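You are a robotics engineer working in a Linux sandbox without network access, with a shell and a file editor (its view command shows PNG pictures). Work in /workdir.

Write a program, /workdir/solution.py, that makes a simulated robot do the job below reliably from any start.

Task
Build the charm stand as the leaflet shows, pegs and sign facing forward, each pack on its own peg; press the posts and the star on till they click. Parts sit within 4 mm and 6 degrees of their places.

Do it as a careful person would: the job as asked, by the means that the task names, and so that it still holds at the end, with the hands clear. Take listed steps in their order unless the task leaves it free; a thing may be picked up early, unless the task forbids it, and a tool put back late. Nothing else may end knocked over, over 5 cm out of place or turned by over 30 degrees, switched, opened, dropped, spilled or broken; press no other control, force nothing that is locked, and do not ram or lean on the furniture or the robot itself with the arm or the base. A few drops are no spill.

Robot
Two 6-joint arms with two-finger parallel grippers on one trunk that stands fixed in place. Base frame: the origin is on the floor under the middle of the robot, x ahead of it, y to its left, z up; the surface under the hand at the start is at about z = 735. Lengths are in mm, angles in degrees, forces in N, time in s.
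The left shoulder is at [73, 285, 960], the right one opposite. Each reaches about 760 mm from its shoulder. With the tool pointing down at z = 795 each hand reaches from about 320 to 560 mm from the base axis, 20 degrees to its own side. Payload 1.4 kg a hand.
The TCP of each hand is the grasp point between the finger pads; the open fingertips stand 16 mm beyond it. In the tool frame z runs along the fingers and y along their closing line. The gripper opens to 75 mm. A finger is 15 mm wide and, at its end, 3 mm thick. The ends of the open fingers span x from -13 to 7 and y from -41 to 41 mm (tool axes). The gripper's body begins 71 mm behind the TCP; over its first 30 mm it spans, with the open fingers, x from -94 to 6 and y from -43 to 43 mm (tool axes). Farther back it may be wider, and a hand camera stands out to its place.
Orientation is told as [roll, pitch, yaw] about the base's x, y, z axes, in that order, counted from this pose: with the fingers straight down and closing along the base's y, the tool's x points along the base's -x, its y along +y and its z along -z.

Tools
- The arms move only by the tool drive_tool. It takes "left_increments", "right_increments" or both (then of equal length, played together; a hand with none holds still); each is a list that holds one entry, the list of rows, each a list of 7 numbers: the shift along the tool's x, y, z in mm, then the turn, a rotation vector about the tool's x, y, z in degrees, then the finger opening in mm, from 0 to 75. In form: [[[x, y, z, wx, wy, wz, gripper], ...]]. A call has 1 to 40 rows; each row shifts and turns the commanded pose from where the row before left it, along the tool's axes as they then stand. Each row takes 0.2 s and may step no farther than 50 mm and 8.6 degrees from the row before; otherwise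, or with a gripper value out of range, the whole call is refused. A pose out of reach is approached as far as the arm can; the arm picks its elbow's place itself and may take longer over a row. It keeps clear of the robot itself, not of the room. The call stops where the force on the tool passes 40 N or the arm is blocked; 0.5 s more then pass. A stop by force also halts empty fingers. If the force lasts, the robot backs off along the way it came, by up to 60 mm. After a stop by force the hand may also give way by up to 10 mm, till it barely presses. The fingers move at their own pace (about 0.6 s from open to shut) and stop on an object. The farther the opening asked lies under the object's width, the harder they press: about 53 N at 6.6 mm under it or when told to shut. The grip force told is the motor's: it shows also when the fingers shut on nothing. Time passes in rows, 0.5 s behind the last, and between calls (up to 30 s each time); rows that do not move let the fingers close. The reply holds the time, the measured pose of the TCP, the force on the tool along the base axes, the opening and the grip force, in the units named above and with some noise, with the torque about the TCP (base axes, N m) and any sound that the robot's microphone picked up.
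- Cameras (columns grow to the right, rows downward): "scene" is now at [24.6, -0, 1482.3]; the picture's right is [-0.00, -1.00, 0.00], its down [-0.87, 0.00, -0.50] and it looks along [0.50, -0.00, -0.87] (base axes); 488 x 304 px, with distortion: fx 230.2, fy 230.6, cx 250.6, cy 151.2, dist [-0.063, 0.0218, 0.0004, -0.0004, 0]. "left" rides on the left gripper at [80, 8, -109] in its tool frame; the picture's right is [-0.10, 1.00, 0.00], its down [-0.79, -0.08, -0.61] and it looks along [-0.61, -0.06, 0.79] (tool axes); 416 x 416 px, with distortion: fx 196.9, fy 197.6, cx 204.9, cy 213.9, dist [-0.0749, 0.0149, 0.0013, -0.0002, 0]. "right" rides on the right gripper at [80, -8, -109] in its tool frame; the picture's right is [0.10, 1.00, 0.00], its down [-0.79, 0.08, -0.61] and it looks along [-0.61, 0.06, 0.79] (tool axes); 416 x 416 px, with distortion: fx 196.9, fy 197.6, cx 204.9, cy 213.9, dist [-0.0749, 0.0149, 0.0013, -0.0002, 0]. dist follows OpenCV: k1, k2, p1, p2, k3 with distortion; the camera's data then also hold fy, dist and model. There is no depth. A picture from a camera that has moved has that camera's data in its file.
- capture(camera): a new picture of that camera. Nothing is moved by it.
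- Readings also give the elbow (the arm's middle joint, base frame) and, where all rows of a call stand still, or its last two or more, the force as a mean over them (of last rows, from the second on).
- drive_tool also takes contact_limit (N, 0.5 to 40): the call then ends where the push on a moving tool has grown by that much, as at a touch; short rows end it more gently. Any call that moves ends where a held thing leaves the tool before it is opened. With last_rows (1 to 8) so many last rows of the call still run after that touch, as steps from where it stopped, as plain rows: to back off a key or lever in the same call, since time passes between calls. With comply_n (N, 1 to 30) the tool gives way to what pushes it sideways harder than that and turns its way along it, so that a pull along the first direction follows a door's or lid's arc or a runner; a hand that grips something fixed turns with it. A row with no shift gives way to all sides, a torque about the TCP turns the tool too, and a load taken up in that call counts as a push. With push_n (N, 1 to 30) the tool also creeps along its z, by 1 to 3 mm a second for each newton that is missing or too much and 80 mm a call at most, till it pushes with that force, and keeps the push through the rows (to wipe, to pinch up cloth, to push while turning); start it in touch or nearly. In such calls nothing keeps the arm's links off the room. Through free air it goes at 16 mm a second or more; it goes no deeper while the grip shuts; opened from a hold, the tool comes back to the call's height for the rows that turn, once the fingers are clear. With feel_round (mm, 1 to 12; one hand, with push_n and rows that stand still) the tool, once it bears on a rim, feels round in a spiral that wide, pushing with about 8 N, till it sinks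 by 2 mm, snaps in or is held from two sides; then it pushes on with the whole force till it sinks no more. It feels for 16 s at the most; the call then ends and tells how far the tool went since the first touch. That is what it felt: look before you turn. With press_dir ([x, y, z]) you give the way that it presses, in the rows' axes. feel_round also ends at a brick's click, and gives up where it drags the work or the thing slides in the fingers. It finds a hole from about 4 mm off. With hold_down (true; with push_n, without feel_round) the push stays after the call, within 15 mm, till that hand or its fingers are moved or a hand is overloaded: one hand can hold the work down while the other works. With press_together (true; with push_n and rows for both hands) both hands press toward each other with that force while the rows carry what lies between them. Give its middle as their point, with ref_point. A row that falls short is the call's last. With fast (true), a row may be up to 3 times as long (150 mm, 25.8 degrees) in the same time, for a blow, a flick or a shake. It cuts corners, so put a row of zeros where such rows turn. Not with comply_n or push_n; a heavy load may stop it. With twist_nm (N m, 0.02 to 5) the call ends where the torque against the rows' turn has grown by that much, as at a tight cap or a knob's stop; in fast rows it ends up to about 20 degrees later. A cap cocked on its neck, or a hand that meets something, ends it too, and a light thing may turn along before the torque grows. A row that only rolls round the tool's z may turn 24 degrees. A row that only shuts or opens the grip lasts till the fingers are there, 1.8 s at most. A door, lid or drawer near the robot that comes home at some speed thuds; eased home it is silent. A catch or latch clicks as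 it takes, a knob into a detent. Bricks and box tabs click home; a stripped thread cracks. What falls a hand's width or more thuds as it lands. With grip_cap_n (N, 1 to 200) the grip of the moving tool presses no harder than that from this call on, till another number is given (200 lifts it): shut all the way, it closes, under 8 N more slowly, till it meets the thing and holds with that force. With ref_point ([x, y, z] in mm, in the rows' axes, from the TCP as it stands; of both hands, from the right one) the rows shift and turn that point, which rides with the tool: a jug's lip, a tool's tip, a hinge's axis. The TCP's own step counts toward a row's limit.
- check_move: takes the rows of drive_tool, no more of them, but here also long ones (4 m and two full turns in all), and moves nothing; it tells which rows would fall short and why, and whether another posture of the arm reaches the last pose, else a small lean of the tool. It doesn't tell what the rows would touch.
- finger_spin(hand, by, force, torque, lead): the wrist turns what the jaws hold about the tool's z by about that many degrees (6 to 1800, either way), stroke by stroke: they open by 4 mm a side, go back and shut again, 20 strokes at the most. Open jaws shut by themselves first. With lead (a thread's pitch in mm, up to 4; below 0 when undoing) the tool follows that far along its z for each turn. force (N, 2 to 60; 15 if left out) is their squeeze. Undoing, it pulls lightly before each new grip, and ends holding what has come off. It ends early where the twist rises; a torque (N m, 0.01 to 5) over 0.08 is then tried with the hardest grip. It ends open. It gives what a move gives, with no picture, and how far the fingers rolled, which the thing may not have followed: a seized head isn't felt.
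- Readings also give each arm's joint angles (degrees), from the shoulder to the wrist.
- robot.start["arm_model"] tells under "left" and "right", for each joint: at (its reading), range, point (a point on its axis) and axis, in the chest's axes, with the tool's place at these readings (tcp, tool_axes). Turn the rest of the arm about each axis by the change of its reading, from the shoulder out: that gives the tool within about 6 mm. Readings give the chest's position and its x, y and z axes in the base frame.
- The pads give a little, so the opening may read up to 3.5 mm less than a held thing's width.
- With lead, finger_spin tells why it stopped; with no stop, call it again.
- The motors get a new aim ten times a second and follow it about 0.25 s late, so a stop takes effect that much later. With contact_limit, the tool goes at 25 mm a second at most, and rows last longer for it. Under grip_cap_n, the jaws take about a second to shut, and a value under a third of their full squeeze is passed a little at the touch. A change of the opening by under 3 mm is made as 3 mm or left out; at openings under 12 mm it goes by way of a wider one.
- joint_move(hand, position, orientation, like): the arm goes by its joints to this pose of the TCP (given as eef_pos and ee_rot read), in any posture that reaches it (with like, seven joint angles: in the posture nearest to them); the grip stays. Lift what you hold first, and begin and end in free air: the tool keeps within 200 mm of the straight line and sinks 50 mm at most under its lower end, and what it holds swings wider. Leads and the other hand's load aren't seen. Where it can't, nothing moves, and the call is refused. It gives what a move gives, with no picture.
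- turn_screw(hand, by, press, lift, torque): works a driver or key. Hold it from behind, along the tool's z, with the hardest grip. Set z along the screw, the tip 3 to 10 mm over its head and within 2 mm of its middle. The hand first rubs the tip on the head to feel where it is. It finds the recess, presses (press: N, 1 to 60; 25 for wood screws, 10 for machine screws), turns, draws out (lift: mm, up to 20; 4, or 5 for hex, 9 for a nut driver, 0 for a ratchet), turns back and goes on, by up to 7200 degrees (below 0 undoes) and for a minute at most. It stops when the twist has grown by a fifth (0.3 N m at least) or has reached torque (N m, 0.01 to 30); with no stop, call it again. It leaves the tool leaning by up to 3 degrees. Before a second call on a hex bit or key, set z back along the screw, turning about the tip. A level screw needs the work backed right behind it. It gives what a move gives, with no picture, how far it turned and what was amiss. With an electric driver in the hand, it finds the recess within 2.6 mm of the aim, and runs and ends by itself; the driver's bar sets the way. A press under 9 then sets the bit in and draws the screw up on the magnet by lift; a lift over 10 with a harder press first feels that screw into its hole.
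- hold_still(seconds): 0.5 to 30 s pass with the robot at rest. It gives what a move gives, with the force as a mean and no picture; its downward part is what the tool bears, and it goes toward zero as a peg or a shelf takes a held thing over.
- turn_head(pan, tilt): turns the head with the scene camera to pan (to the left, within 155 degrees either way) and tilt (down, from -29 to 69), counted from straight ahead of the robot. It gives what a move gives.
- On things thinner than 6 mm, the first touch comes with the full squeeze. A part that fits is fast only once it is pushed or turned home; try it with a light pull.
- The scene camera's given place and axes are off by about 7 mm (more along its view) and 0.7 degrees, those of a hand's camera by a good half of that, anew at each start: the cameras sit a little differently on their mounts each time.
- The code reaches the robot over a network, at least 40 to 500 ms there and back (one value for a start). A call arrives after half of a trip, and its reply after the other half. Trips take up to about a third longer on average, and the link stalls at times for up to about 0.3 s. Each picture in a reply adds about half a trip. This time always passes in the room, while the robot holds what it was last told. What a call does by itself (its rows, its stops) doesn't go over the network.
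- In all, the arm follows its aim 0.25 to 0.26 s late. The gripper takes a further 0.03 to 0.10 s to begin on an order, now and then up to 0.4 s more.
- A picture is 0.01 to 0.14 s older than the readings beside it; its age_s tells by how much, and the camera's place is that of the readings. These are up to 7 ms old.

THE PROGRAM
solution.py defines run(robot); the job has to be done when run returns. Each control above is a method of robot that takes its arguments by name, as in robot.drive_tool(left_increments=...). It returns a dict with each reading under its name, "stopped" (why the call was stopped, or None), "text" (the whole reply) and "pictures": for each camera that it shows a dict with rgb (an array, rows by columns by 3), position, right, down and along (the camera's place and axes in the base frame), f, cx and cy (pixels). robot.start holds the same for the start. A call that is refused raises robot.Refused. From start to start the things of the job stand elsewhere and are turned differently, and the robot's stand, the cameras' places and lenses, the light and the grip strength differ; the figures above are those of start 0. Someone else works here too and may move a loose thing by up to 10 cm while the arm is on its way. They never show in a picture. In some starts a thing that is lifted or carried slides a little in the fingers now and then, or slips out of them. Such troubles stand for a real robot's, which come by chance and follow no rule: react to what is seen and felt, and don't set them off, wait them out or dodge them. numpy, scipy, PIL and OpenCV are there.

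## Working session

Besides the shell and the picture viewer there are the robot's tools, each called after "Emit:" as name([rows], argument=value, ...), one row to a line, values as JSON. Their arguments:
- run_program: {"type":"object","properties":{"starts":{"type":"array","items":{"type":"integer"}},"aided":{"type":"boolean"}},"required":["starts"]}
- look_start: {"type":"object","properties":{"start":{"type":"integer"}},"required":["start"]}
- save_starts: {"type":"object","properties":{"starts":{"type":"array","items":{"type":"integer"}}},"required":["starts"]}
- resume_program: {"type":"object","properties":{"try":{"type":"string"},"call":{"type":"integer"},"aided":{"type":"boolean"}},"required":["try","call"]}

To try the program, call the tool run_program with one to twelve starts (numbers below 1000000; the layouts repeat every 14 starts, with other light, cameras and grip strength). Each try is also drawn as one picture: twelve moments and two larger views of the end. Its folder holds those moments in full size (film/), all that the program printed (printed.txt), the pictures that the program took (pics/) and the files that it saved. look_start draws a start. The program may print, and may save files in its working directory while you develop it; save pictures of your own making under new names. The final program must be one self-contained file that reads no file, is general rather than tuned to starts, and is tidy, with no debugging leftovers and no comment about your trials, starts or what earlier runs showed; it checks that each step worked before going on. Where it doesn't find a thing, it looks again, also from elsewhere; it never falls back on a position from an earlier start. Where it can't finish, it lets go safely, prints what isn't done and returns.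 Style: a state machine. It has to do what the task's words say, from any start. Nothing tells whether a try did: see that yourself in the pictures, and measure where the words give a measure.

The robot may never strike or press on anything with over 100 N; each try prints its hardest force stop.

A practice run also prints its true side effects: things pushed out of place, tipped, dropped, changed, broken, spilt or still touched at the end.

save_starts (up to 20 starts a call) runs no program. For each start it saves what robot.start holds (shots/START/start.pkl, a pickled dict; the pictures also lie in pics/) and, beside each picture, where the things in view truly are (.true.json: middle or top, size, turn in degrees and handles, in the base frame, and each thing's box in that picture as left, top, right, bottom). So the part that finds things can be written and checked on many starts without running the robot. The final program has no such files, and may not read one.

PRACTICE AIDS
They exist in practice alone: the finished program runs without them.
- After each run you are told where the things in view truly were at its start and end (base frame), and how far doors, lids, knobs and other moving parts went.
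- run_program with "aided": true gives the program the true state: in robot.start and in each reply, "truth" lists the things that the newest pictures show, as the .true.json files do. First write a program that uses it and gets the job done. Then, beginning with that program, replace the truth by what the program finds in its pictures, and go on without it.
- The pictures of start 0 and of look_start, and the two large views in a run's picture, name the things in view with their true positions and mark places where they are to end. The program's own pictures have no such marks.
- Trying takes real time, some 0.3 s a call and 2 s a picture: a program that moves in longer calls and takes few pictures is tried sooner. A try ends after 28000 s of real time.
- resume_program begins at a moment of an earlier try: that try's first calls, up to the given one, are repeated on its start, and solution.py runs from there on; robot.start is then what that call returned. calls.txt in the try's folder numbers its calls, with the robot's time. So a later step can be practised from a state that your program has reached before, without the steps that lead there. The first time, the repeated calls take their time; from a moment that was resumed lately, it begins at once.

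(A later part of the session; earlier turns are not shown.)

```bash
cd /workdir && cat src/c_belief.py
```

```text
from b_vision import *  # dev


# ---------------------------------------------------------------- belief

# Standard deviations of what makes an arm's true pose differ from its readings.
ARM_DOUBTS = {'offset': [0.5, 0.7, 1.3, 3.5, 1.5, 2.5],             # joint zeros
              'wander': [0.05, 0.05, 0.07, 0.15, 0.15, 0.15],       # what changes from posture to posture
              'flex': [0.01, 0.06, 0.08, 0.3, 1.0, 0.01],           # degrees per N m
              'slack': [0.25],                                      # roll, by the side that the weight pulls to
              'base': [14, 4, 4, 0.4 * DEG, 0.8 * DEG, 0.01 * DEG],
              'mount': [2.2, 2.2, 5, 0.25 * DEG, 0.25 * DEG, 0.25 * DEG]}
USUAL_FLEX = np.array([0, 0.08, 0.05, 0.45, 0, 0])
SCENE_DOUBTS = [5, 5, 9, 0.5 * DEG, 0.5 * DEG, 0.5 * DEG]


class Part:
    """A part and what it rides on: None for the table, a hand's name, or the foot."""

    def __init__(self, kind, colour):
        self.kind, self.colour, self.body = kind, colour, BODIES[kind]
        self.carrier, self.local = None, None
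        self.fit = None
        self.misses = 0
        self.seat = None
        self.fallen = False

    def __str__(self):
        return f'{self.colour} pack' if self.kind == 'pack' else self.kind

    @property
    def loose(self):
        return self.seat is None and self.carrier not in SIDES and self.kind not in ('foot', 'leaflet')


class Belief:
    """Kalman filter over the arms' errors, the cameras' mounts and the parts' poses."""

    def __init__(self, parts):
        self.parts = parts
        doubts = {(hand, name): values for hand in SIDES for name, values in ARM_DOUBTS.items()}
        doubts['scene'] = SCENE_DOUBTS
        doubts.update({part: [1.0] * 6 for part in parts})
        ends = np.cumsum([len(values) for values in doubts.values()])
        self.slot = {key: slice(end - len(values), end) for (key, values), end in zip(doubts.items(), ends)}
        self.state = np.zeros(ends[-1])
        self.covariance = np.diag(np.concatenate(list(doubts.values())) ** 2)
        self.joints, self.opening, self.mats = {}, {}, {}
        self.random = np.random.default_rng(0)

    def __getitem__(self, key):
        return self.state[self.slot[key]]

    def known(self):
        return [part for part in self.parts if part.local is not None]

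    def forget(self, part):
        part.carrier = part.local = part.seat = None

    def whole(self, part):
        """A part with all that is built on it: their list, and the body of the rigid ones among them."""
        riders = [rider for rider in self.known() if rider.carrier is part]
        rigid = [rider for rider in riders if rider.seat and rider.kind != 'pack']
        return [part] + rigid, joined([(part.body, np.eye(4))] + [(r.body, r.local) for r in rigid]) if rigid else part.body

    # -- arms

    def bend(self, hand, joints):
        """True joint angles less their readings, with the weight's torques."""
        weight = forward(hand, joints).weight
        bend = self[hand, 'offset'] + self[hand, 'wander'] + weight * (USUAL_FLEX + self[hand, 'flex'])
        bend[:, 5] += self[hand, 'slack'] * np.tanh(weight[:, 5] / 0.05)
        return bend, weight

    def base(self, hand):
        shoulder = pose((60, 300 * SIDES[hand], 960))
        return twisted(shoulder, self[hand, 'base']) @ inv(shoulder)

    def posture(self, hand, joints):
        """Where the arm truly is at these readings."""
        true, base = forward(hand, joints + self.bend(hand, joints)[0]), self.base(hand)
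        return Posture(base @ true.tool, place(base, true.points), true.axes @ base[:3, :3].T, true.weight)

    def joints_for(self, hand, tools, rough=False):
        """The readings at which the tool truly has these poses."""
        true = inverse(hand, inv(self.base(hand)) @ tools)
        joints = true - self.bend(hand, self.joints[hand] if rough else true)[0]
        return joints if rough else true - self.bend(hand, joints)[0]

    def read(self, hand, joints, opening):
        moved = np.linalg.norm(joints - self.joints.get(hand, joints))
        self.joints[hand], self.opening[hand] = joints, opening
        if moved > 0.3:
            self.let_wander(hand, np.exp(-moved / 20))

    def let_wander(self, hand, kept):
        slot = self.slot[hand, 'wander']
        self.state[slot] *= kept
        self.covariance[slot] *= kept
        self.covariance[:, slot] *= kept
        self.covariance[slot, slot] += np.diag(np.square(ARM_DOUBTS['wander'])) * (1 - kept ** 2)

    # -- poses, each with its twist in the world per unit of the state

    def tool_slope(self, hand):
        joints = self.joints[hand]
        tool, points, axes, weight = (value[0] for value in self.posture(hand, joints))
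        screws = np.c_[np.cross(points, axes), axes].T * DEG
        slope = np.zeros((6, len(self.state)))
        slope[:, self.slot[hand, 'offset']] = slope[:, self.slot[hand, 'wander']] = screws
        slope[:, self.slot[hand, 'flex']] = screws * weight
        slope[:, self.slot[hand, 'slack']] = screws[:, 5:] * np.tanh(weight[5] / 0.05)
        slope[:, self.slot[hand, 'base']] = adjoint(pose((60, 300 * SIDES[hand], 960)))
        return tool, slope

    def slope(self, thing):
        if thing is None:
            return np.eye(4), np.zeros((6, len(self.state)))
        if thing in SIDES:
            return self.tool_slope(thing)
        carrier, slope = self.slope(thing.carrier)
        slope[:, self.slot[thing]] = adjoint(carrier @ thing.local)
        return carrier @ thing.local, slope

    def camera_slope(self, picture):
        hand = picture.camera
        carrier, slope = self.slope(hand if hand in SIDES else None)
        key, mount = ((hand, 'mount'), CAMERA_MOUNTS[hand]) if hand in SIDES else ('scene', picture.given)
        camera = twisted(carrier @ mount, self[key])
        slope[:, self.slot[key]] = adjoint(camera)
        return camera, slope

    def where(self, thing):
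        if thing is None:
            return np.eye(4)
        if thing in SIDES:
            return self.posture(thing, self.joints[thing]).tool[0]
        return self.where(thing.carrier) @ thing.local

    def middle(self, part):
        return place(self.where(part), part.body.centre)

    def relation(self, reference, thing):
        """One frame seen from another, its slope (a twist in its own axes) and its covariance."""
        slope = adjoint(inv(thing[0])) @ (thing[1] - reference[1])
        return inv(reference[0]) @ thing[0], slope, slope @ self.covariance @ slope.T + spread(0.02, 0.005)

    # -- updates

    def shift(self, change):
        self.state += change
        for part in self.known():
            part.local = twisted(part.local, self[part])
            self[part][:] = 0

    def observe(self, slope, misfit, deviations):
        cross = self.covariance @ slope.T
        gain = cross @ np.linalg.inv(slope @ cross + np.diag(np.square(deviations)))
        self.covariance -= gain @ cross.T
        self.covariance = (self.covariance + self.covariance.T) / 2
        self.shift(gain @ misfit)

    def put(self, part, carrier, local, covariance):
        """Starts a part's pose afresh."""
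        slot = self.slot[part]
        part.carrier, part.local, part.misses = carrier, local, 0
        self.covariance[slot] = self.covariance[:, slot] = 0
        self.covariance[slot, slot] = covariance

    def turn_round(self, part):
        """Takes the back of a part for its front."""
        half, slot = pose(turn=180 * Z), self.slot[part]
        part.local = part.local @ half
        self.covariance[slot] = adjoint(half) @ self.covariance[slot]
        self.covariance[:, slot] = self.covariance[:, slot] @ adjoint(half).T

    def loosen(self, part, covariance):
        self.covariance[self.slot[part], self.slot[part]] += covariance

    def hand_over(self, part, carrier):
        """Lets a part ride on something else from where it is."""
        part.local, slope, _ = self.relation(self.slope(carrier), self.slope(part))
        part.carrier = carrier
        slot = self.slot[part]
        self.covariance[slot] = slope @ self.covariance
        self.covariance[:, slot] = self.covariance @ slope.T

    def tie(self, part, reference, local, shift, turn, axes=np.eye(4)):
        """Tells the filter that a part lies at `local` on `reference`, with these deviations along `axes`."""
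        now, slope, _ = self.relation(self.slope(reference), self.slope(part))
        rows = adjoint(inv(axes))
        self.observe(rows @ slope, rows @ twist_between(now, local), np.diag(spread(shift, turn)) ** 0.5)

    # -- pictures

    def links(self, hand, radius):
        """An arm's links from the shoulder to the wrist, as a body in the world."""
        links, points = Body(), self.posture(hand, self.joints[hand]).points[0]
        for a, b in zip(points[:4], points[1:5]):
            z = unit(b - a)
            x = unit(np.cross(z, (0.1, 1, 0.1)))
            links.block(circle(radius, 8), -45, np.linalg.norm(b - a) + 45, frame(x, np.cross(z, x), z, a))
        return links

    def arm_screens(self, hand, picture):
        """What an arm hides from a camera."""
        camera, gripper = self.camera_slope(picture)[0], gripper_body(hand, self.opening[hand])
        seen = inv(camera) @ self.where(hand)
        if picture.camera == hand:
            return screens(gripper, seen, 1.2)[:8]
        fingers = screens(gripper, seen, 12 if picture.camera == 'scene' else 2.5)[:6]
        return np.r_[fingers, screens(gripper, seen, 12)[6:], np.array(self.links(hand, 60).pieces) @ camera]

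    def prepare(self, data, camera_name):
        picture = Picture(data)
        picture.camera = camera_name
        camera = self.camera_slope(picture)[0]
        picture.arms = {hand: self.arm_screens(hand, picture) for hand in SIDES}
        if camera_name not in self.mats:
            grid = np.array(list(itertools.product(range(240, 620, 12), range(-480, 400, 12), [TABLE])))
            points = place(inv(camera), grid)
            points = points[picture.shows(points)]
            pixels = picture.project(points[~hidden(points, self.others(picture, []))]).astype(int)
            self.mats[camera_name] = np.median(picture.chroma[pixels[:, 1], pixels[:, 0]], 0)
        picture.mat = self.mats[camera_name]
        return picture

    def others(self, picture, without, body=None, near=None):
        """All that may hide a body that is seen at `near`: the arms and the other parts."""
        camera = inv(self.camera_slope(picture)[0])
        planes = list(picture.arms.values())
        for other in self.known():
            seen = camera @ self.where(other)
            if other not in without and (body is None or self.in_line(seen, other.body, near, body)):
                planes.append(screens(other.body, seen, -0.15))
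        return np.concatenate(planes)

    @staticmethod
    def in_line(seen, body, other_seen, other_body):
        a, b = place(seen, body.centre), place(other_seen, other_body.centre)
        width = sum(np.arcsin(min((r + 15) / np.linalg.norm(c), 1)) for r, c in ((body.radius, a), (other_body.radius, b)))
        return np.arccos(np.clip(unit(a) @ unit(b), -1, 1)) < width

    def absorb(self, relate, fit):
        """Takes in a fit that was made with the prior that `relate` gives."""
        _, slope, prior = relate()
        gain = self.covariance @ slope.T @ np.linalg.inv(prior)
        self.covariance -= gain @ (prior - fit.covariance) @ gain.T
        self.covariance = (self.covariance + self.covariance.T) / 2
        for _ in range(2):
            self.shift(gain @ twist_between(relate()[0], fit.pose))

    def absorb_found(self, picture, part, fit):
        """Binds a part that `find` has found to the camera that saw it."""
        seen, slope, _ = self.relation(self.camera_slope(picture), self.slope(part))
        flat = adjoint(inv(pose(self.middle(part))) @ self.where(part))[:2]
        self.observe(flat @ slope, flat @ twist_between(seen, fit.pose), [1.5, 1.5])

    def fit_fingers(self, picture):
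        """Finds how the camera sits on its hand, from the outline of the empty fingers."""
        hand = picture.camera

        def relate():
            return self.relation(self.camera_slope(picture), self.slope(hand))

        seen, _, prior = relate()
        fit = fit_body(picture, gripper_body(hand, self.opening[hand]), None, seen, prior, [], self.random)
        if fit is not None and fit.edges > 0.5:
            self.absorb(relate, fit)
            picture.arms[hand] = self.arm_screens(hand, picture)
        return fit

    def track(self, picture, part, jump=None):
        """Follows a part in a picture. With `jump`, it may have moved by that much since it was last seen."""
        def relate():
            return self.relation(self.camera_slope(picture), self.slope(part))

        seen, _, prior = relate()
        members, body = self.whole(part) if jump is not None else ([part], part.body)
        if not picture.shows(place(seen, body.rims[::5])).any():
            return None
        others = self.others(picture, members, body, seen)
        fit = fit_body(picture, body, part.colour, seen, prior, others, self.random)
        if jump is None and part.loose and fit is not None and fit.share > 0.5 and fit.edges < 0.72:
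            jump = level_doubt(part, self.where(part), 5, 18)
        if jump is not None:
            wide = fit_body(picture, body, part.colour, seen, prior + jump, others, self.random)
            if convincing(wide):
                moved = twist_between(seen, wide.pose)
                odd = moved @ np.linalg.solve(prior + wide.covariance, moved) > 22
                if not convincing(fit) or (odd and wide.edges > fit.edges + 0.02):
                    note('   jump', part, moved[:3], moved[3:] / DEG, fit and fit.edges, wide.edges)  # dev
                    self.loosen(part, jump)
                    fit = wide
        if convincing(fit) and fit.share > 0.12:
            self.absorb(relate, fit)
            part.misses = 0
            if len(members) > 1:
                self.loosen(part, level_doubt(part, self.where(part), 0.5, 0.2))
                self.track(picture, part)
        elif fit is not None and fit.share > 0.6:
            part.misses += 1
        return fit

    def track_all(self, picture, jumps):
        """Follows every part in view: the stand first, then the large and near ones."""
        eye = self.camera_slope(picture)[0][:3, 3]

        def prominence(part):
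            size = part.body.radius / np.linalg.norm(self.middle(part) - eye)
            return part.kind == 'foot', part not in jumps, size

        for part in sorted(self.known(), key=prominence, reverse=True):
            part.fit = None if part.kind == 'leaflet' else self.track(picture, part, jumps.get(part))

    def find(self, picture, part, rests, inside):
        """Looks for a part wherever `inside` allows; returns the best fit and its pose in the world."""
        camera = self.camera_slope(picture)[0]
        members, body = self.whole(part)
        rest = [other for other in self.known() if part not in (other, other.carrier)]
        taken = np.zeros(picture.size[::-1], np.uint8)
        for other in rest:
            for corners in other.body.corners:
                points = place(inv(camera) @ self.where(other), corners)
                if points[:, 2].min() > 10:
                    cv2.fillConvexPoly(taken, cv2.convexHull(np.int32(picture.project(points).round())), 1)

        def open_to_view(points):
            keep = inside(points)
            keep[keep] = ~hidden(place(inv(camera), points[keep]), np.concatenate(list(picture.arms.values())))
            return keep

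        def worth(fit):
            return merit(fit) - (0.25 * (1 - fit.share) if fit else 0)

        best = None, None
        for rough in rough_places(picture, camera, body, part.colour, rests, taken > 0, open_to_view):
            if part.kind != 'leaflet' and any(overlap(body, rough, other.body, self.where(other)) > 6 for other in rest):
                continue
            seen = inv(camera) @ rough
            others = self.others(picture, set(self.parts) - set(rest), body, seen)
            fit = fit_body(picture, body, part.colour, seen, level_doubt(part, rough, 3, 6, 1.5), others, self.random)
            if fit is not None and fit.share > 0.35 and worth(fit) > worth(best[0]):
                best = fit, level(part.body, camera @ fit.pose, rough)
        return best


def doubt_along(axes, shift, turn):
    """Covariance of a twist from its deviations along and about other axes."""
    return adjoint(axes) @ spread(shift, turn) @ adjoint(axes).T


def level_doubt(part, at, shift, turn, height=0.1):
    """Covariance of a twist of a part that slides and turns on the table."""
    return doubt_along(inv(at) @ pose(place(at, part.body.centre)), (shift, shift, height), (0.05, 0.05, turn))


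def level(body, at, rest):
    """The pose `rest`, slid and turned on the table to agree with `at`."""
    centre, wanted = place(rest, body.centre), place(at, body.centre)
    return pose((*wanted[:2], centre[2]), yaw_of(at @ inv(rest)) * Z) @ pose(-centre) @ rest


def gap(body, poses, other, other_pose, beyond=40.0):
    """The least distance between a body, at any of its poses, and another body; `beyond` at the most."""
    relative = inv(other_pose) @ np.reshape(poses, (-1, 4, 4))
    relative = relative[other.distance(place(relative, body.centre)) < body.radius + beyond]
    least = beyond
    for a, b, poses in ((body, other, relative), (other, body, inv(relative))):
        points = place(poses, a.rims).reshape(-1, 3)
        points = points[((points > b.rims.min(0) - least) & (points < b.rims.max(0) + least)).all(1)]
        if len(points):
            least = min(least, b.distance(points).min())
    return least


def overlap(body, at, other, other_pose):
    """How deep two bodies would stand in each other."""
    inner = other.distance(place(inv(other_pose) @ at, body.spots)).min()
    return -min(gap(body, at, other, other_pose, 0), inner)
```

```bash
cd /workdir && cat src/d_motion.py src/e_plan.py
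```

```text
from c_belief import *  # dev


# ---------------------------------------------------------------- moving an arm

JOINT_STIFFNESS = np.array([6, 6, 6, 0.21, 0.21, 0.21])  # N m per degree that a joint is short of its command
GIVE = 1 / 6  # mm per N by which the tool of a loaded arm lies higher than the readings tell


class Setback(Exception):
    """Something did not go as planned; the state machine looks again and tries anew."""


def tool_axes(angles):
    """The tool's axes from its roll, pitch and yaw."""
    return Rotation.from_euler('xyz', angles, degrees=True).as_matrix() @ FINGERS_DOWN[:3, :3]


class Arm:
    """Drives one arm, keeps count of its commanded pose, and reports its readings to the belief."""

    def __init__(self, robot, belief, hand, sounds):
        self.robot, self.belief, self.hand, self.sounds = robot, belief, hand, sounds
        self.read(robot.start)
        self.asked = self.opening
        self.command, self.adrift = self.told, True

    def read(self, reply):
        """Joins the joints' and the tool's readings into one set of joint angles."""
        hand = self.hand
        joints = np.array(reply[f'{hand}_joint angles'], float)[[0, 1, 3, 4, 5, 6]]
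        tool, points, axes, _ = (value[0] for value in forward(hand, joints))
        turn = Rotation.from_matrix(tool_axes(reply[f'{hand}_ee_rot']) @ tool[:3, :3].T).as_rotvec()
        misfit = np.r_[reply[f'{hand}_eef_pos'] - tool[:3, 3], turn]
        slope = np.c_[np.cross(axes, tool[:3, 3] - points), axes].T * DEG
        self.joints = joints + slope.T @ np.linalg.solve(slope @ slope.T + spread(0.15, 0.06) / 0.035 ** 2, misfit)
        self.opening = reply[f'{hand}_gripper_width']
        self.bearing = reply[f'{hand}_wrist_force'][2]
        self.belief.read(hand, self.joints, self.opening)
        self.sounds.hear(reply)
        note_drive(self, reply)  # dev
        if reply.get('stopped'):
            self.command, self.adrift = self.told, True
            raise Setback(f'the {hand} arm was stopped: {reply["stopped"]}')

    @property
    def tool(self):
        """Where the tool truly is."""
        return self.belief.where(self.hand)

    @property
    def told(self):
        """Where the readings put the tool."""
        return forward(self.hand, self.joints).tool[0]

    def commands_for(self, tools):
        """The commands that bring the tool to these poses. They keep their lead, which makes up for the friction."""
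        return forward(self.hand, self.belief.joints_for(self.hand, tools)).tool @ inv(self.told) @ self.command

    def jump(self, command):
        """Commands a pose close by outright. That repeats better than rows, and tells where the command lies."""
        position = command[:3, 3].round(1)
        angles = Rotation.from_matrix(command[:3, :3] @ FINGERS_DOWN[:3, :3].T).as_euler('xyz', degrees=True).round(1)
        try:
            reply = self.robot.joint_move(hand=self.hand, position=position.tolist(), orientation=angles.tolist(),
                                          like=np.insert(inverse(self.hand, command)[0], 2, 0).tolist())
        except self.robot.Refused:
            note('REFUSED', _sys.exc_info()[1])  # dev
            return self.drive([command], 2)
        self.command, self.adrift = frame(*tool_axes(angles).T, position), False
        self.read(reply)

    def drive(self, commands, still, **options):
        """Commands these poses one row after the other, and then `still` rows of rest."""
        rows, last = [], self.command
        for command in [*commands, *[None] * still]:
            twist = np.zeros(6) if command is None else twist_between(last, command)
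            shift, turn = twist[:3].round(1), (twist[3:] / DEG).round(2)  # the robot takes no finer steps
            last = last @ pose(shift, turn)
            rows.append(([*shift.tolist(), *turn.tolist(), self.asked], last))
        for first in range(0, len(rows), 40):
            some, poses = zip(*rows[first:first + 40])
            reply = self.robot.drive_tool(**{f'{self.hand}_increments': [list(some)]}, **options)
            self.command = poses[-1]
            self.read(reply)

    def follow(self, waypoints, pace=36.0, still=3):
        """Moves through joint waypoints, `pace` mm a row at the most, easing in and out."""
        fine = refined(np.vstack([inverse(self.hand, self.command), *waypoints]))
        tools = forward(self.hand, fine).tool
        shifts = np.linalg.norm(np.diff(tools[:, :3, 3], axis=0), axis=1)
        turns = Rotation.from_matrix(np.swapaxes(tools[:-1, :3, :3], 1, 2) @ tools[1:, :3, :3]).magnitude() / DEG
        way = np.r_[0, np.cumsum(np.maximum.reduce([shifts, 5 * turns, 4 * abs(np.diff(fine, axis=0)).max(1)]) + 1e-9)]
        for count in itertools.count(1):
            steps = np.minimum(np.minimum(np.arange(count) + 1, np.arange(count, 0, -1)) / 3, 1) * pace
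            if steps.sum() >= way[-1]:
                break
        marks = np.cumsum(steps) / steps.sum() * way[-1]
        self.drive(forward(self.hand, np.array([np.interp(marks, way, column) for column in fine.T]).T).tool, still)

    def slide(self, tool, still=1):
        """Moves the tool straight to a pose."""
        self.follow(inverse(self.hand, self.commands_for(line(self.tool, tool)[1:])), 14.0, still)

    def shift(self, by, still=1):
        self.slide(pose(by) @ self.tool, still)

    def step(self, by):
        """Shifts the tool by a few millimetres."""
        self.jump(self.commands_for(pose(by) @ self.tool)[0])

    def approach(self, tool, points, way, within, angle, along=1.3, run=8.0):
        """Comes to a pose along `way`, again and again, till these points of the tool end on their lines.

        Friction spoils small steps aside, but the same short run misses by much the same each time.
        """
        points, across = np.reshape(points, (-1, 3)), np.eye(3) - np.outer(way, way)
        for attempt in range(14):
            here = place(self.tool, points)
            lags = place(tool, points) - here
            here, lag, ease = here.mean(0), lags.mean(0), 1 + attempt / 10
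            ahead, aside = lag @ way, np.linalg.norm(lags @ across, axis=1).max()
            turn = Rotation.from_matrix(tool[:3, :3] @ self.tool[:3, :3].T).as_rotvec() / DEG
            note('   run', ahead, (lags @ across).ravel(), turn, self.bearing)  # dev
            if abs(ahead) < along * ease and aside < within * ease and np.linalg.norm(turn) < angle * ease:
                return
            if ahead > run + 4 or aside > 4:
                self.slide(pose(-run * way) @ tool)
                continue
            askew = np.linalg.norm(turn) > angle * ease or np.linalg.norm((lags[0] - lag) @ across) > 0.6 * within * ease
            gain = 1 if askew or ahead > run / 2 or aside > 1.5 else 0.6
            aim = pose(here + gain * lag, turn * askew) @ pose(-here) @ self.tool
            start, end = self.commands_for(np.array([pose(-run * way) @ aim, aim]))
            if ahead < run / 2 or aside > 1.5 or askew:
                self.drive([start], 1)
            self.jump(end)
        if np.linalg.norm(place(tool, points) - place(self.tool, points), axis=1).max() > 4:
            raise Setback(f'the {self.hand} arm does not get to its place')

    def sink(self, point, height, load, stride):
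        """Steps down till a point of the tool is at that height, or the arm bears that load; returns its height."""
        for _ in range(25):
            over = place(self.tool, point)[2] - height
            note('   sink', over, place(self.tool, point)[:2], self.bearing - load)  # dev
            if over < 0.5 or self.bearing > load:
                break
            self.step(-np.clip(over - 1.5, 1.5, stride) * Z)
        return place(self.tool, point)[2]

    def press(self, point, free):
        """Presses down at a point of the tool, harder and harder, till it hears a snap.

        Each joint is sent as far past its place as a plumb force needs: a plain step down would push aside.
        """
        snaps = self.sounds.snaps
        for force in range(8, 37, 4):
            tool, points, axes, _ = (value[0] for value in self.belief.posture(self.hand, self.joints))
            torques = np.cross(axes, place(tool, point) - points) @ -Z * force / 1000
            self.follow([np.clip(self.joints + torques / JOINT_STIFFNESS, JOINT_LOW + 1, JOINT_HIGH - 1)], still=2)
            note('   press', force, place(self.tool, point), self.bearing - free)  # dev
            if self.sounds.snaps > snaps or self.bearing > free + 26:
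                break
        self.relax()

    def relax(self):
        """Takes the command back to where the arm is, so that it bears on nothing."""
        for _ in range(2):
            self.follow([self.joints], still=2)
            note('   relax', self.tool[:3, 3], self.bearing)  # dev

    def set_fingers(self, opening, squeeze=200):
        self.asked = float(np.clip(opening, 0, 75))
        self.drive([], 2, grip_cap_n=squeeze)


class Sounds:
    """Counts the clicks of the snap fits: a snap as one goes home, a pop as one is torn out."""

    def __init__(self):
        self.snaps = self.pops = 0

    def hear(self, reply):
        heard = str(reply.get('heard') or '')
        self.snaps += heard.count('snap')
        self.pops += heard.count('pop')
from d_motion import *  # dev


# ---------------------------------------------------------------- planning

Grip = namedtuple('Grip', 'tool width cost')
# A place where a part is taken or left, the way it comes by, and whether it goes into a close fit there.
Spot = namedtuple('Spot', 'at way obstacles fitted', defaults=[False])
Access = namedtuple('Access', 'hand grip at back opening cost strain')


def grips_round(point, closing, width, best_pitch, cost=0.0, pad=(-3, 0, 5), lowest=None):
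    """Grips that close along a line through a point of a part, with the fingers from any side.

    With `lowest`, the fingers come from above and their tips end at that height.
    """
    grips = []
    pitches = np.arange(-180, 180, 7.5) if lowest is None else np.arange(-45, 76, 7.5)
    for y, pitch in itertools.product((closing, -closing), pitches):
        z = turns_about(y, [-pitch])[0] @ (X if y[2] else -Z)
        tool = frame(np.cross(y, z), y, z, point) @ pose(-np.array(pad, float))
        if lowest is not None:
            tool[2, 3] += lowest - place(tool, [(6.5, 0, 16), (-3.8, 0, 16)])[:, 2].min()
        grips.append(Grip(tool, width, cost + min(abs(pitch - best_pitch), 60) / 30))
    return grips


GRIPS = {
    'post': [grip for closing in (X, Y) for grip in grips_round((0, 0, 42), closing, 22, 25)
             + grips_round((0, 0, 56), closing, 22, 25, 0.5) + grips_round((0, 0, 0), closing, 10, 25, 2, lowest=70)
             + grips_round((0, 0, 54), closing, 22, 25, 1.5, (0, 0, 11))],
    'pack': grips_round((0, 0, 22), Y, 40, 35) + grips_round((0, 0, 32), Y, 40, 35, 0.5)
            + grips_round((-3, 0, 35), Y, 40, 20, 1.2, (0, 0, 11))
            + grips_round((0, 0, 31), X, 18, 20, 1) + grips_round((0, 0, 0), X, 2.6, 20, 2.5, lowest=47),
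    'rail': [grip for y in (-33, 33) for grip in grips_round((0, y, 0), X, 22, 30, 0, (0, 0, 10), lowest=3)]
            + grips_round((0, 33, 7), X, 22, 180, 1, (0, 0, 13)) + grips_round((-5, 33, 7), Z, 14, 0, 3, (0, 0, 8))
            + grips_round((-24, 0, PEG_HEIGHT), Y, 4.6, 45, 4, (1.3, 0, 17)),
    'sign': [grip for y, cost in ((0, 0), (-30, 1.5), (30, 1.5)) for grip in grips_round((0, y, 21), X, 20, 30, cost)]
            + [grip for closing in turns_about(Z, np.arange(0, 180, 30)) @ Y
               for grip in grips_round((0, 0, 0), closing, 5.4, 55, 3, (3.5, 0, 12), lowest=SIGN_TOP + 1.7)]
            + [grip for y in (-25, 25) for grip in grips_round((0, y, 18), Z, 36, 0, 1, (0, 0, 11))],
    'star': grips_round((0, 0, 0), X, 8, 30, 0, lowest=15) + grips_round((0, 0, 25), Y, 32.4, 30, 0.5)
            + grips_round((0, 0, 26), Y, 32.4, 30, 1.5, (1, 0, 14)) + grips_round((0, 0, 23), X, 8, 30, 1.5, (0, 0, 10))
            + [grip for closing in (X, Y) for grip in grips_round((0, 0, 7), closing, 20, 30, 2, (1, 0, 13))],
}
TOPPLES = {'post': [90 * Y], 'pack': [90 * Y, 90 * X], 'rail': [180 * X, 90 * Y], 'sign': [90 * Y, -90 * Y],
           'star': [103 * Y, 77 * X, 90 * Y]}
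SYMMETRIES = {'post': (0, 90, 180, 270), 'pack': (0, 180), 'star': (0, 180)}
MOVE_COST = 2.5
PARKED = {hand: pose((230, 480 * side, 970)) @ FINGERS_DOWN for hand, side in SIDES.items()}
LIFT = 30 * Z
FINGERTIPS = np.array([1.3, 0, 16])
OVER_ALL = POST_TOP + 12  # what travels this high passes over any loose part, seen or not


def alike(part, at):
    """The poses that look the same as this one. A pack or star keeps its front as long as that is known."""
    angles = SYMMETRIES.get(part.kind, [0]) if part.kind == 'post' or part.fallen else [0]
    return [at @ pose(turn=angle * Z) for angle in angles]


class Planner:
    """Finds grips, places to set a part down, and ways for the arms that touch nothing."""

    def __init__(self, belief):
        self.belief = belief
        self.failures = []

    def obstacles(self, *without):
        return [(part.body, self.belief.where(part)) for part in self.belief.known()
                if part not in without] + [(PLATFORM, np.eye(4))]

    def arm_obstacles(self, hand):
        belief = self.belief
        return [(gripper_body(hand, belief.opening[hand]), belief.where(hand)), (belief.links(hand, 45).done(), np.eye(4))]

    def room(self, hand, tools):
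        return joint_room(self.belief.joints_for(hand, tools, rough=True))

    def clearance(self, hand, tools, opening, obstacles, enough=15.0):
        """The least gap that the gripper and the forearm leave to the obstacles."""
        gripper = gripper_body(hand, opening)
        points = self.belief.posture(hand, self.belief.joints_for(hand, tools, rough=True)).points
        forearm = np.concatenate([np.linspace(points[:, 2], points[:, 3], 6), points[None, :, 4]]).reshape(-1, 3)
        least = enough
        for body, at in obstacles:
            least = min(gap(gripper, tools, body, at, least), body.distance(place(inv(at), forearm)).min() - 50)
            if least < 0:
                break
        return least

    @staticmethod
    def headroom(hand, tools):
        """The fingertips' height over the table, or that of the housing and the camera less a margin."""
        corners = gripper_body(hand, 30).corners
        fingers, rest = ((tools[..., 2, :3] @ np.vstack(some).T).min(-1) for some in (corners[:6], corners[6:]))
        return np.minimum(fingers, rest - 5) + tools[..., 2, 3] - TABLE

    def strain(self, hand, tools, fitted=False):
        """A cost for tool poses near the arm's limits or like one that failed; infinite for those out of reach."""
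        tools = np.reshape(tools, (-1, 4, 4))
        costs, clear = np.full(len(tools), np.inf), self.headroom(hand, tools) > 2
        if not clear.any():
            return costs
        tools = tools[clear]
        joints = self.belief.joints_for(hand, tools, rough=True)
        room = joint_room(joints)
        cost = np.maximum(12 - room, 0) / 5
        for failed in (tool for name, tool in self.failures if name == hand):
            cost += 1.5 * ((np.linalg.norm(tools[:, :3, 3] - failed[:3, 3], axis=1) < 25)
                           & ((tools[:, :3, :3] * failed[:3, :3]).sum((1, 2)) > 1 + 2 * np.cos(12 * DEG)))
        if fitted:
            # The soft wrist pushes along the line from itself to the fingers, and a straight elbow steps coarsely.
            push = unit(tools[:, :3, 3] - self.belief.posture(hand, joints).points[:, 3])
            cost += 12 * (1 + push[:, 2]) + np.maximum(1 / np.sin(np.clip(joints[:, 2] - 14, 5, 90) * DEG) - 1.4, 0)
        costs[clear] = np.where(room > 2, cost, np.inf)
        return costs

    def access(self, hand, part, grip, spot):
        """How a grip on a part can be taken or given up at a spot; None if it can't."""
        tool = spot.at @ grip.tool
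        carried = line(tool, pose(spot.way) @ tool, 15)
        strain = self.strain(hand, tool, spot.fitted)[0]
        if np.isinf(strain) or self.room(hand, carried).min() < 1:
            return None
        loaded = self.clearance(hand, carried, grip.width, spot.obstacles)
        if loaded < 3:
            return None
        best = None
        for spare, (along, up) in itertools.product((20, 12, 8), ((40, 15), (0, 45), (45, 0))):
            back, opening = up * Z - along * tool[:3, 2], min(grip.width + spare, 75)
            empty = line(tool, pose(back) @ tool, 12)
            if self.room(hand, empty).min() < 1 or gap(gripper_body(hand, opening), empty, part.body, spot.at, 2) < 1:
                continue
            free = min(loaded, self.clearance(hand, empty, opening, spot.obstacles, loaded))
            cost = grip.cost + strain + max(10 - free, 0) / 3 + (20 - spare) ** 2 / 100
            if free >= 2.5 and (best is None or cost < best.cost):
                best = Access(hand, grip, spot.at, back, opening, cost, strain)
                if free >= min(loaded, 10):
                    break
        return best

    def candidates(self, part, spot):
        """The cost of each of a part's grips for each hand, judged by reach alone."""
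        grips = GRIPS[part.kind]
        tools, costs = spot.at @ np.array([grip.tool for grip in grips]), np.array([grip.cost for grip in grips])
        return np.array([costs + self.strain(hand, tools, spot.fitted) for hand in SIDES])

    def accesses(self, part, spots, most):
        """The best few ways to hold a part at any of these spots."""
        found = []
        for spot, hand, grip in cheapest(np.array([self.candidates(part, spot) for spot in spots]), 300):
            access = self.access(list(SIDES)[hand], part, GRIPS[part.kind][grip], spots[spot])
            if access and len(found := found + [access]) == most:
                break
        return sorted(found, key=lambda access: access.cost)

    def direct(self, part, start, goal):
        """The best pair of accesses that takes a part from one spot to another in one grip."""
        goals = [goal._replace(at=at) for at in alike(part, goal.at)]
        costs = self.candidates(part, start) + np.array([self.candidates(part, spot) for spot in goals])
        best, least = None, np.inf
        for spot, hand, grip in cheapest(costs, 150):
            if costs[spot, hand, grip] >= least - 0.3:
                break
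            hand, grip = list(SIDES)[hand], GRIPS[part.kind][grip]
            take = self.access(hand, part, grip, start)
            leave = take and self.access(hand, part, grip, goals[spot])
            if leave and take.cost + leave.cost < least:
                best, least = (take, leave), take.cost + leave.cost
        return best

    def poke(self, point):
        """The hand, and its turn, that can best press down on a point with its shut fingers."""
        turns = np.array([pose(turn=yaw * Z) @ pose(turn=-pitch * Y) @ FINGERS_DOWN
                          for yaw in range(-90, 91, 15) for pitch in range(5, 51, 5)])
        tools = pose(point + 10 * Z) @ turns @ pose(-FINGERTIPS)
        for hand, index in cheapest(np.array([self.strain(hand, tools, True) for hand in SIDES]), 60):
            hand, way = list(SIDES)[hand], line(tools[index], pose(LIFT) @ tools[index])
            if self.room(hand, way).min() > 1 and self.clearance(hand, way, 0, self.obstacles()) > 4:
                return hand, turns[index]
        return None

    def free_places(self, part, obstacles):
        """Poses on the bare table, with a cost for being crowded or far off. Only a fallen part may lie on its side."""
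        body, near = part.body, self.belief.where(part)[:3, 3]
        rests = [pose(turn=yaw * Z) for yaw in (range(0, 360, 20) if part.fallen or part.kind == 'post' else range(-60, 61, 20))]
        if part.fallen:
            rests += [pose(turn=yaw * Z) @ body.resting(turn) for turn in TOPPLES[part.kind][:2] for yaw in range(0, 360, 30)]
        step = 30 if body.radius > 100 else 45
        places = np.array([pose((x, y, TABLE)) @ rest for x in range(240, 620, step) for y in range(-495, 496, step)
                           for rest in rests])
        points = place(places, body.rims[::len(body.rims) // 50])
        room = np.full(len(places), 60.0)
        for other, at in obstacles:
            close = other.distance(place(inv(at) @ places, body.centre)) < body.radius + 60
            if close.any():
                room[close] = np.minimum(room[close], other.distance(place(inv(at), points[close])).min(1))
        cost = (60 - room) / 25 + np.linalg.norm(places[:, :3, 3] - near, axis=1) / 200
        return places[room > 18], cost[room > 18]

    def relay(self, part, start, goal, later, held=None):
        """The first move on the cheapest way to a goal that sets the part down on the table in between.

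        Returns its two accesses and the whole way's cost. `later` is what will stand about when the part
        is taken again, and `held` the access by which it is in the hand already. Every hold is first judged
        by reach alone; those on the cheapest way are then checked in full, till that way stands.
        """
        places, crowding = self.free_places(part, [*start.obstacles, *later])
        if not len(places):
            return None
        holds = [(hand, grip) for hand in SIDES for grip in GRIPS[part.kind]] + ([held[:2]] if held else [])
        ends = [start] + [goal._replace(at=at) for at in alike(part, goal.at)] if goal else [start]
        spots = ends + [Spot(at, LIFT, among) for among in (start.obstacles, later) for at in places]
        table = np.array([grip.cost + self.strain(hand, places @ grip.tool) for hand, grip in holds], np.float32).T
        costs = np.vstack([np.resize(self.candidates(part, spot), len(holds)) for spot in ends]
                          + [table + crowding[:, None], table], dtype=np.float32)
        checked = {}
        if held:
            costs[:len(ends), -1] = costs[-len(places):, -1] = costs[0] = np.inf
            costs[0, -1], checked[0, len(holds) - 1] = 0, held
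        best, least = None, np.inf
        for attempt in range(250):
            way = cheapest_way(costs, len(ends))
            if way is None or least < sum(costs[link] for link in way) + MOVE_COST * (len(way) // 2) + attempt / 25:
                break
            for spot, hold in way:
                if (spot, hold) not in checked:
                    access = checked[spot, hold] = self.access(holds[hold][0], part, holds[hold][1], spots[spot])
                    if not access:
                        costs[:, hold] += 0.2
                        costs[spot] += 0.2 * (spot >= len(ends))
                    costs[spot, hold] += access.cost - holds[hold][1].cost - access.strain if access else np.inf
                if not checked[spot, hold]:
                    break
            total = sum(costs[link] for link in way) + MOVE_COST * (len(way) // 2)
            if total < least:
                best, least = (checked[way[0]], checked[way[1]], total - MOVE_COST), total
        return best

    def route(self, hand, goal, opening):
        """Joint waypoints to a tool pose, lifted and drawn in as far as it takes to pass clear."""
        belief = self.belief
        held = [part for part in belief.known() if part.carrier == hand]
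        obstacles = self.obstacles(*held) + self.arm_obstacles(other_hand(hand))

        def height(tools):
            return min([self.headroom(hand, tools).min()]
                       + [place(tools @ part.local, part.body.rims[::7])[..., 2].min() - TABLE for part in held])

        def free(tools):
            return min(self.clearance(hand, tools, opening, obstacles, 25), height(tools) + 8,
                       *(gap(part.body, tools @ part.local, body, at, 25) for part in held for body, at in obstacles))

        def detours(tool):
            """Joint paths out from a pose that are no tighter than the pose itself, with their lengths."""
            inward = unit(((60, 300 * SIDES[hand], 0) - tool[:3, 3]) * (1, 1, 0))
            ways = [(0, belief.joints_for(hand, tool))]
            for up, back in itertools.product((0, 30, 60, 100, 150, 220), (0, 50, 110)):
                tools = line(tool, pose(up * Z + back * inward) @ tool, 12)
                if up + back and self.room(hand, tools[1:]).min() > 1 and free(tools[1:]) > tightest:
                    ways.append((np.hypot(up, 1.5 * back), belief.joints_for(hand, tools)))
            return ways

        def swept(first, last):
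            return belief.posture(hand, refined(np.array([first, last]))).tool

        start = belief.where(hand)
        tightest = min(free(start[None]), free(goal[None]), 15) - 1.5
        outs, backs = detours(start), detours(goal)
        best, widest = None, 0
        for (_, out), (_, back) in sorted(itertools.product(outs, backs), key=lambda pair: pair[0][0] + pair[1][0]):
            tools = swept(out[-1], back[-1])
            away = np.minimum(*(np.linalg.norm((tools[:, :3, 3] - end[:3, 3])[:, :2], axis=1) for end in (start, goal))) > 35
            width = max(height(tools[away]) - OVER_ALL + 20, 8) if away.any() else 25
            if width > widest and away.any():
                width = min(width, free(tools[away]))
            if width > widest and (away.all() or free(tools[~away]) > tightest):
                best, widest = np.r_[out[1:], back[::-1]], width
                if width >= 20:
                    break
        for margin in (16, 8):
            if widest < margin - 3:
                found = self.ramble(*([path for _, path in ways] for ways in (outs, backs)),
                                    lambda first, last: free(swept(first, last)) > margin)
                best, widest = (best, widest) if found is None else (found, margin)
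        if widest < 4:
            raise Setback(f'no clear way for the {hand} arm')
        return best

    def ramble(self, outs, backs, clear):
        """Joins two sets of joint paths by growing them toward random postures; None if they don't meet."""
        ends = np.array([path[-1] for path in outs + backs])
        low, high = np.maximum(ends.min(0) - 15, JOINT_LOW + 4), np.minimum(ends.max(0) + 15, JOINT_HIGH - 4)
        for via in self.belief.random.uniform(low, high, (120, 6)):
            nearest = [min(paths, key=lambda path: np.linalg.norm(path[-1] - via)) for paths in (outs, backs)]
            reached = [clear(via, via) and clear(path[-1], via) for path in nearest]
            if all(reached):
                return np.r_[nearest[0][1:], [via], nearest[1][::-1]]
            for paths, path, grown in zip((outs, backs), nearest, reached):
                paths += [np.r_[path, [via]]] * bool(grown)
        return None


def cheapest(costs, most):
    """Indices of the lowest finite costs, in order."""
    order = np.argsort(costs, axis=None)[:most]
    return zip(*np.unravel_index(order[np.isfinite(costs.ravel()[order])], costs.shape))


def cheapest_way(costs, ends):
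    """The cheapest chain of (spot, hold) from the start over places on the table to a goal, or None.

    The rows of `costs` are the start and the goals (`ends` in all), the places to put down at, and the same to take from.
    """
    puts, takes = np.split(costs[ends:], 2)
    onward = costs[1:ends].min(0) if ends > 1 else np.zeros(costs.shape[1], costs.dtype)
    stages, best, least = [], None, np.inf
    while len(stages) < 4 and least > (len(stages) + 1) * (MOVE_COST + 2):
        again = takes + onward
        down = puts + again.min(1, keepdims=True) + MOVE_COST
        stages.insert(0, (down, again))
        onward = down.min(0)
        if (costs[0] + onward).min() < least:
            best, least = ((costs[0] + onward).argmin(), list(stages)), (costs[0] + onward).min()
    if best is None:
        return None
    way = [(0, best[0])]
    for down, again in best[1]:
        stop = down[:, way[-1][1]].argmin()
        way += [(ends + stop, way[-1][1]), (ends + len(puts) + stop, again[stop].argmin())]
    return way + [(1 + costs[1:ends, way[-1][1]].argmin(), way[-1][1])] if ends > 1 else way
```

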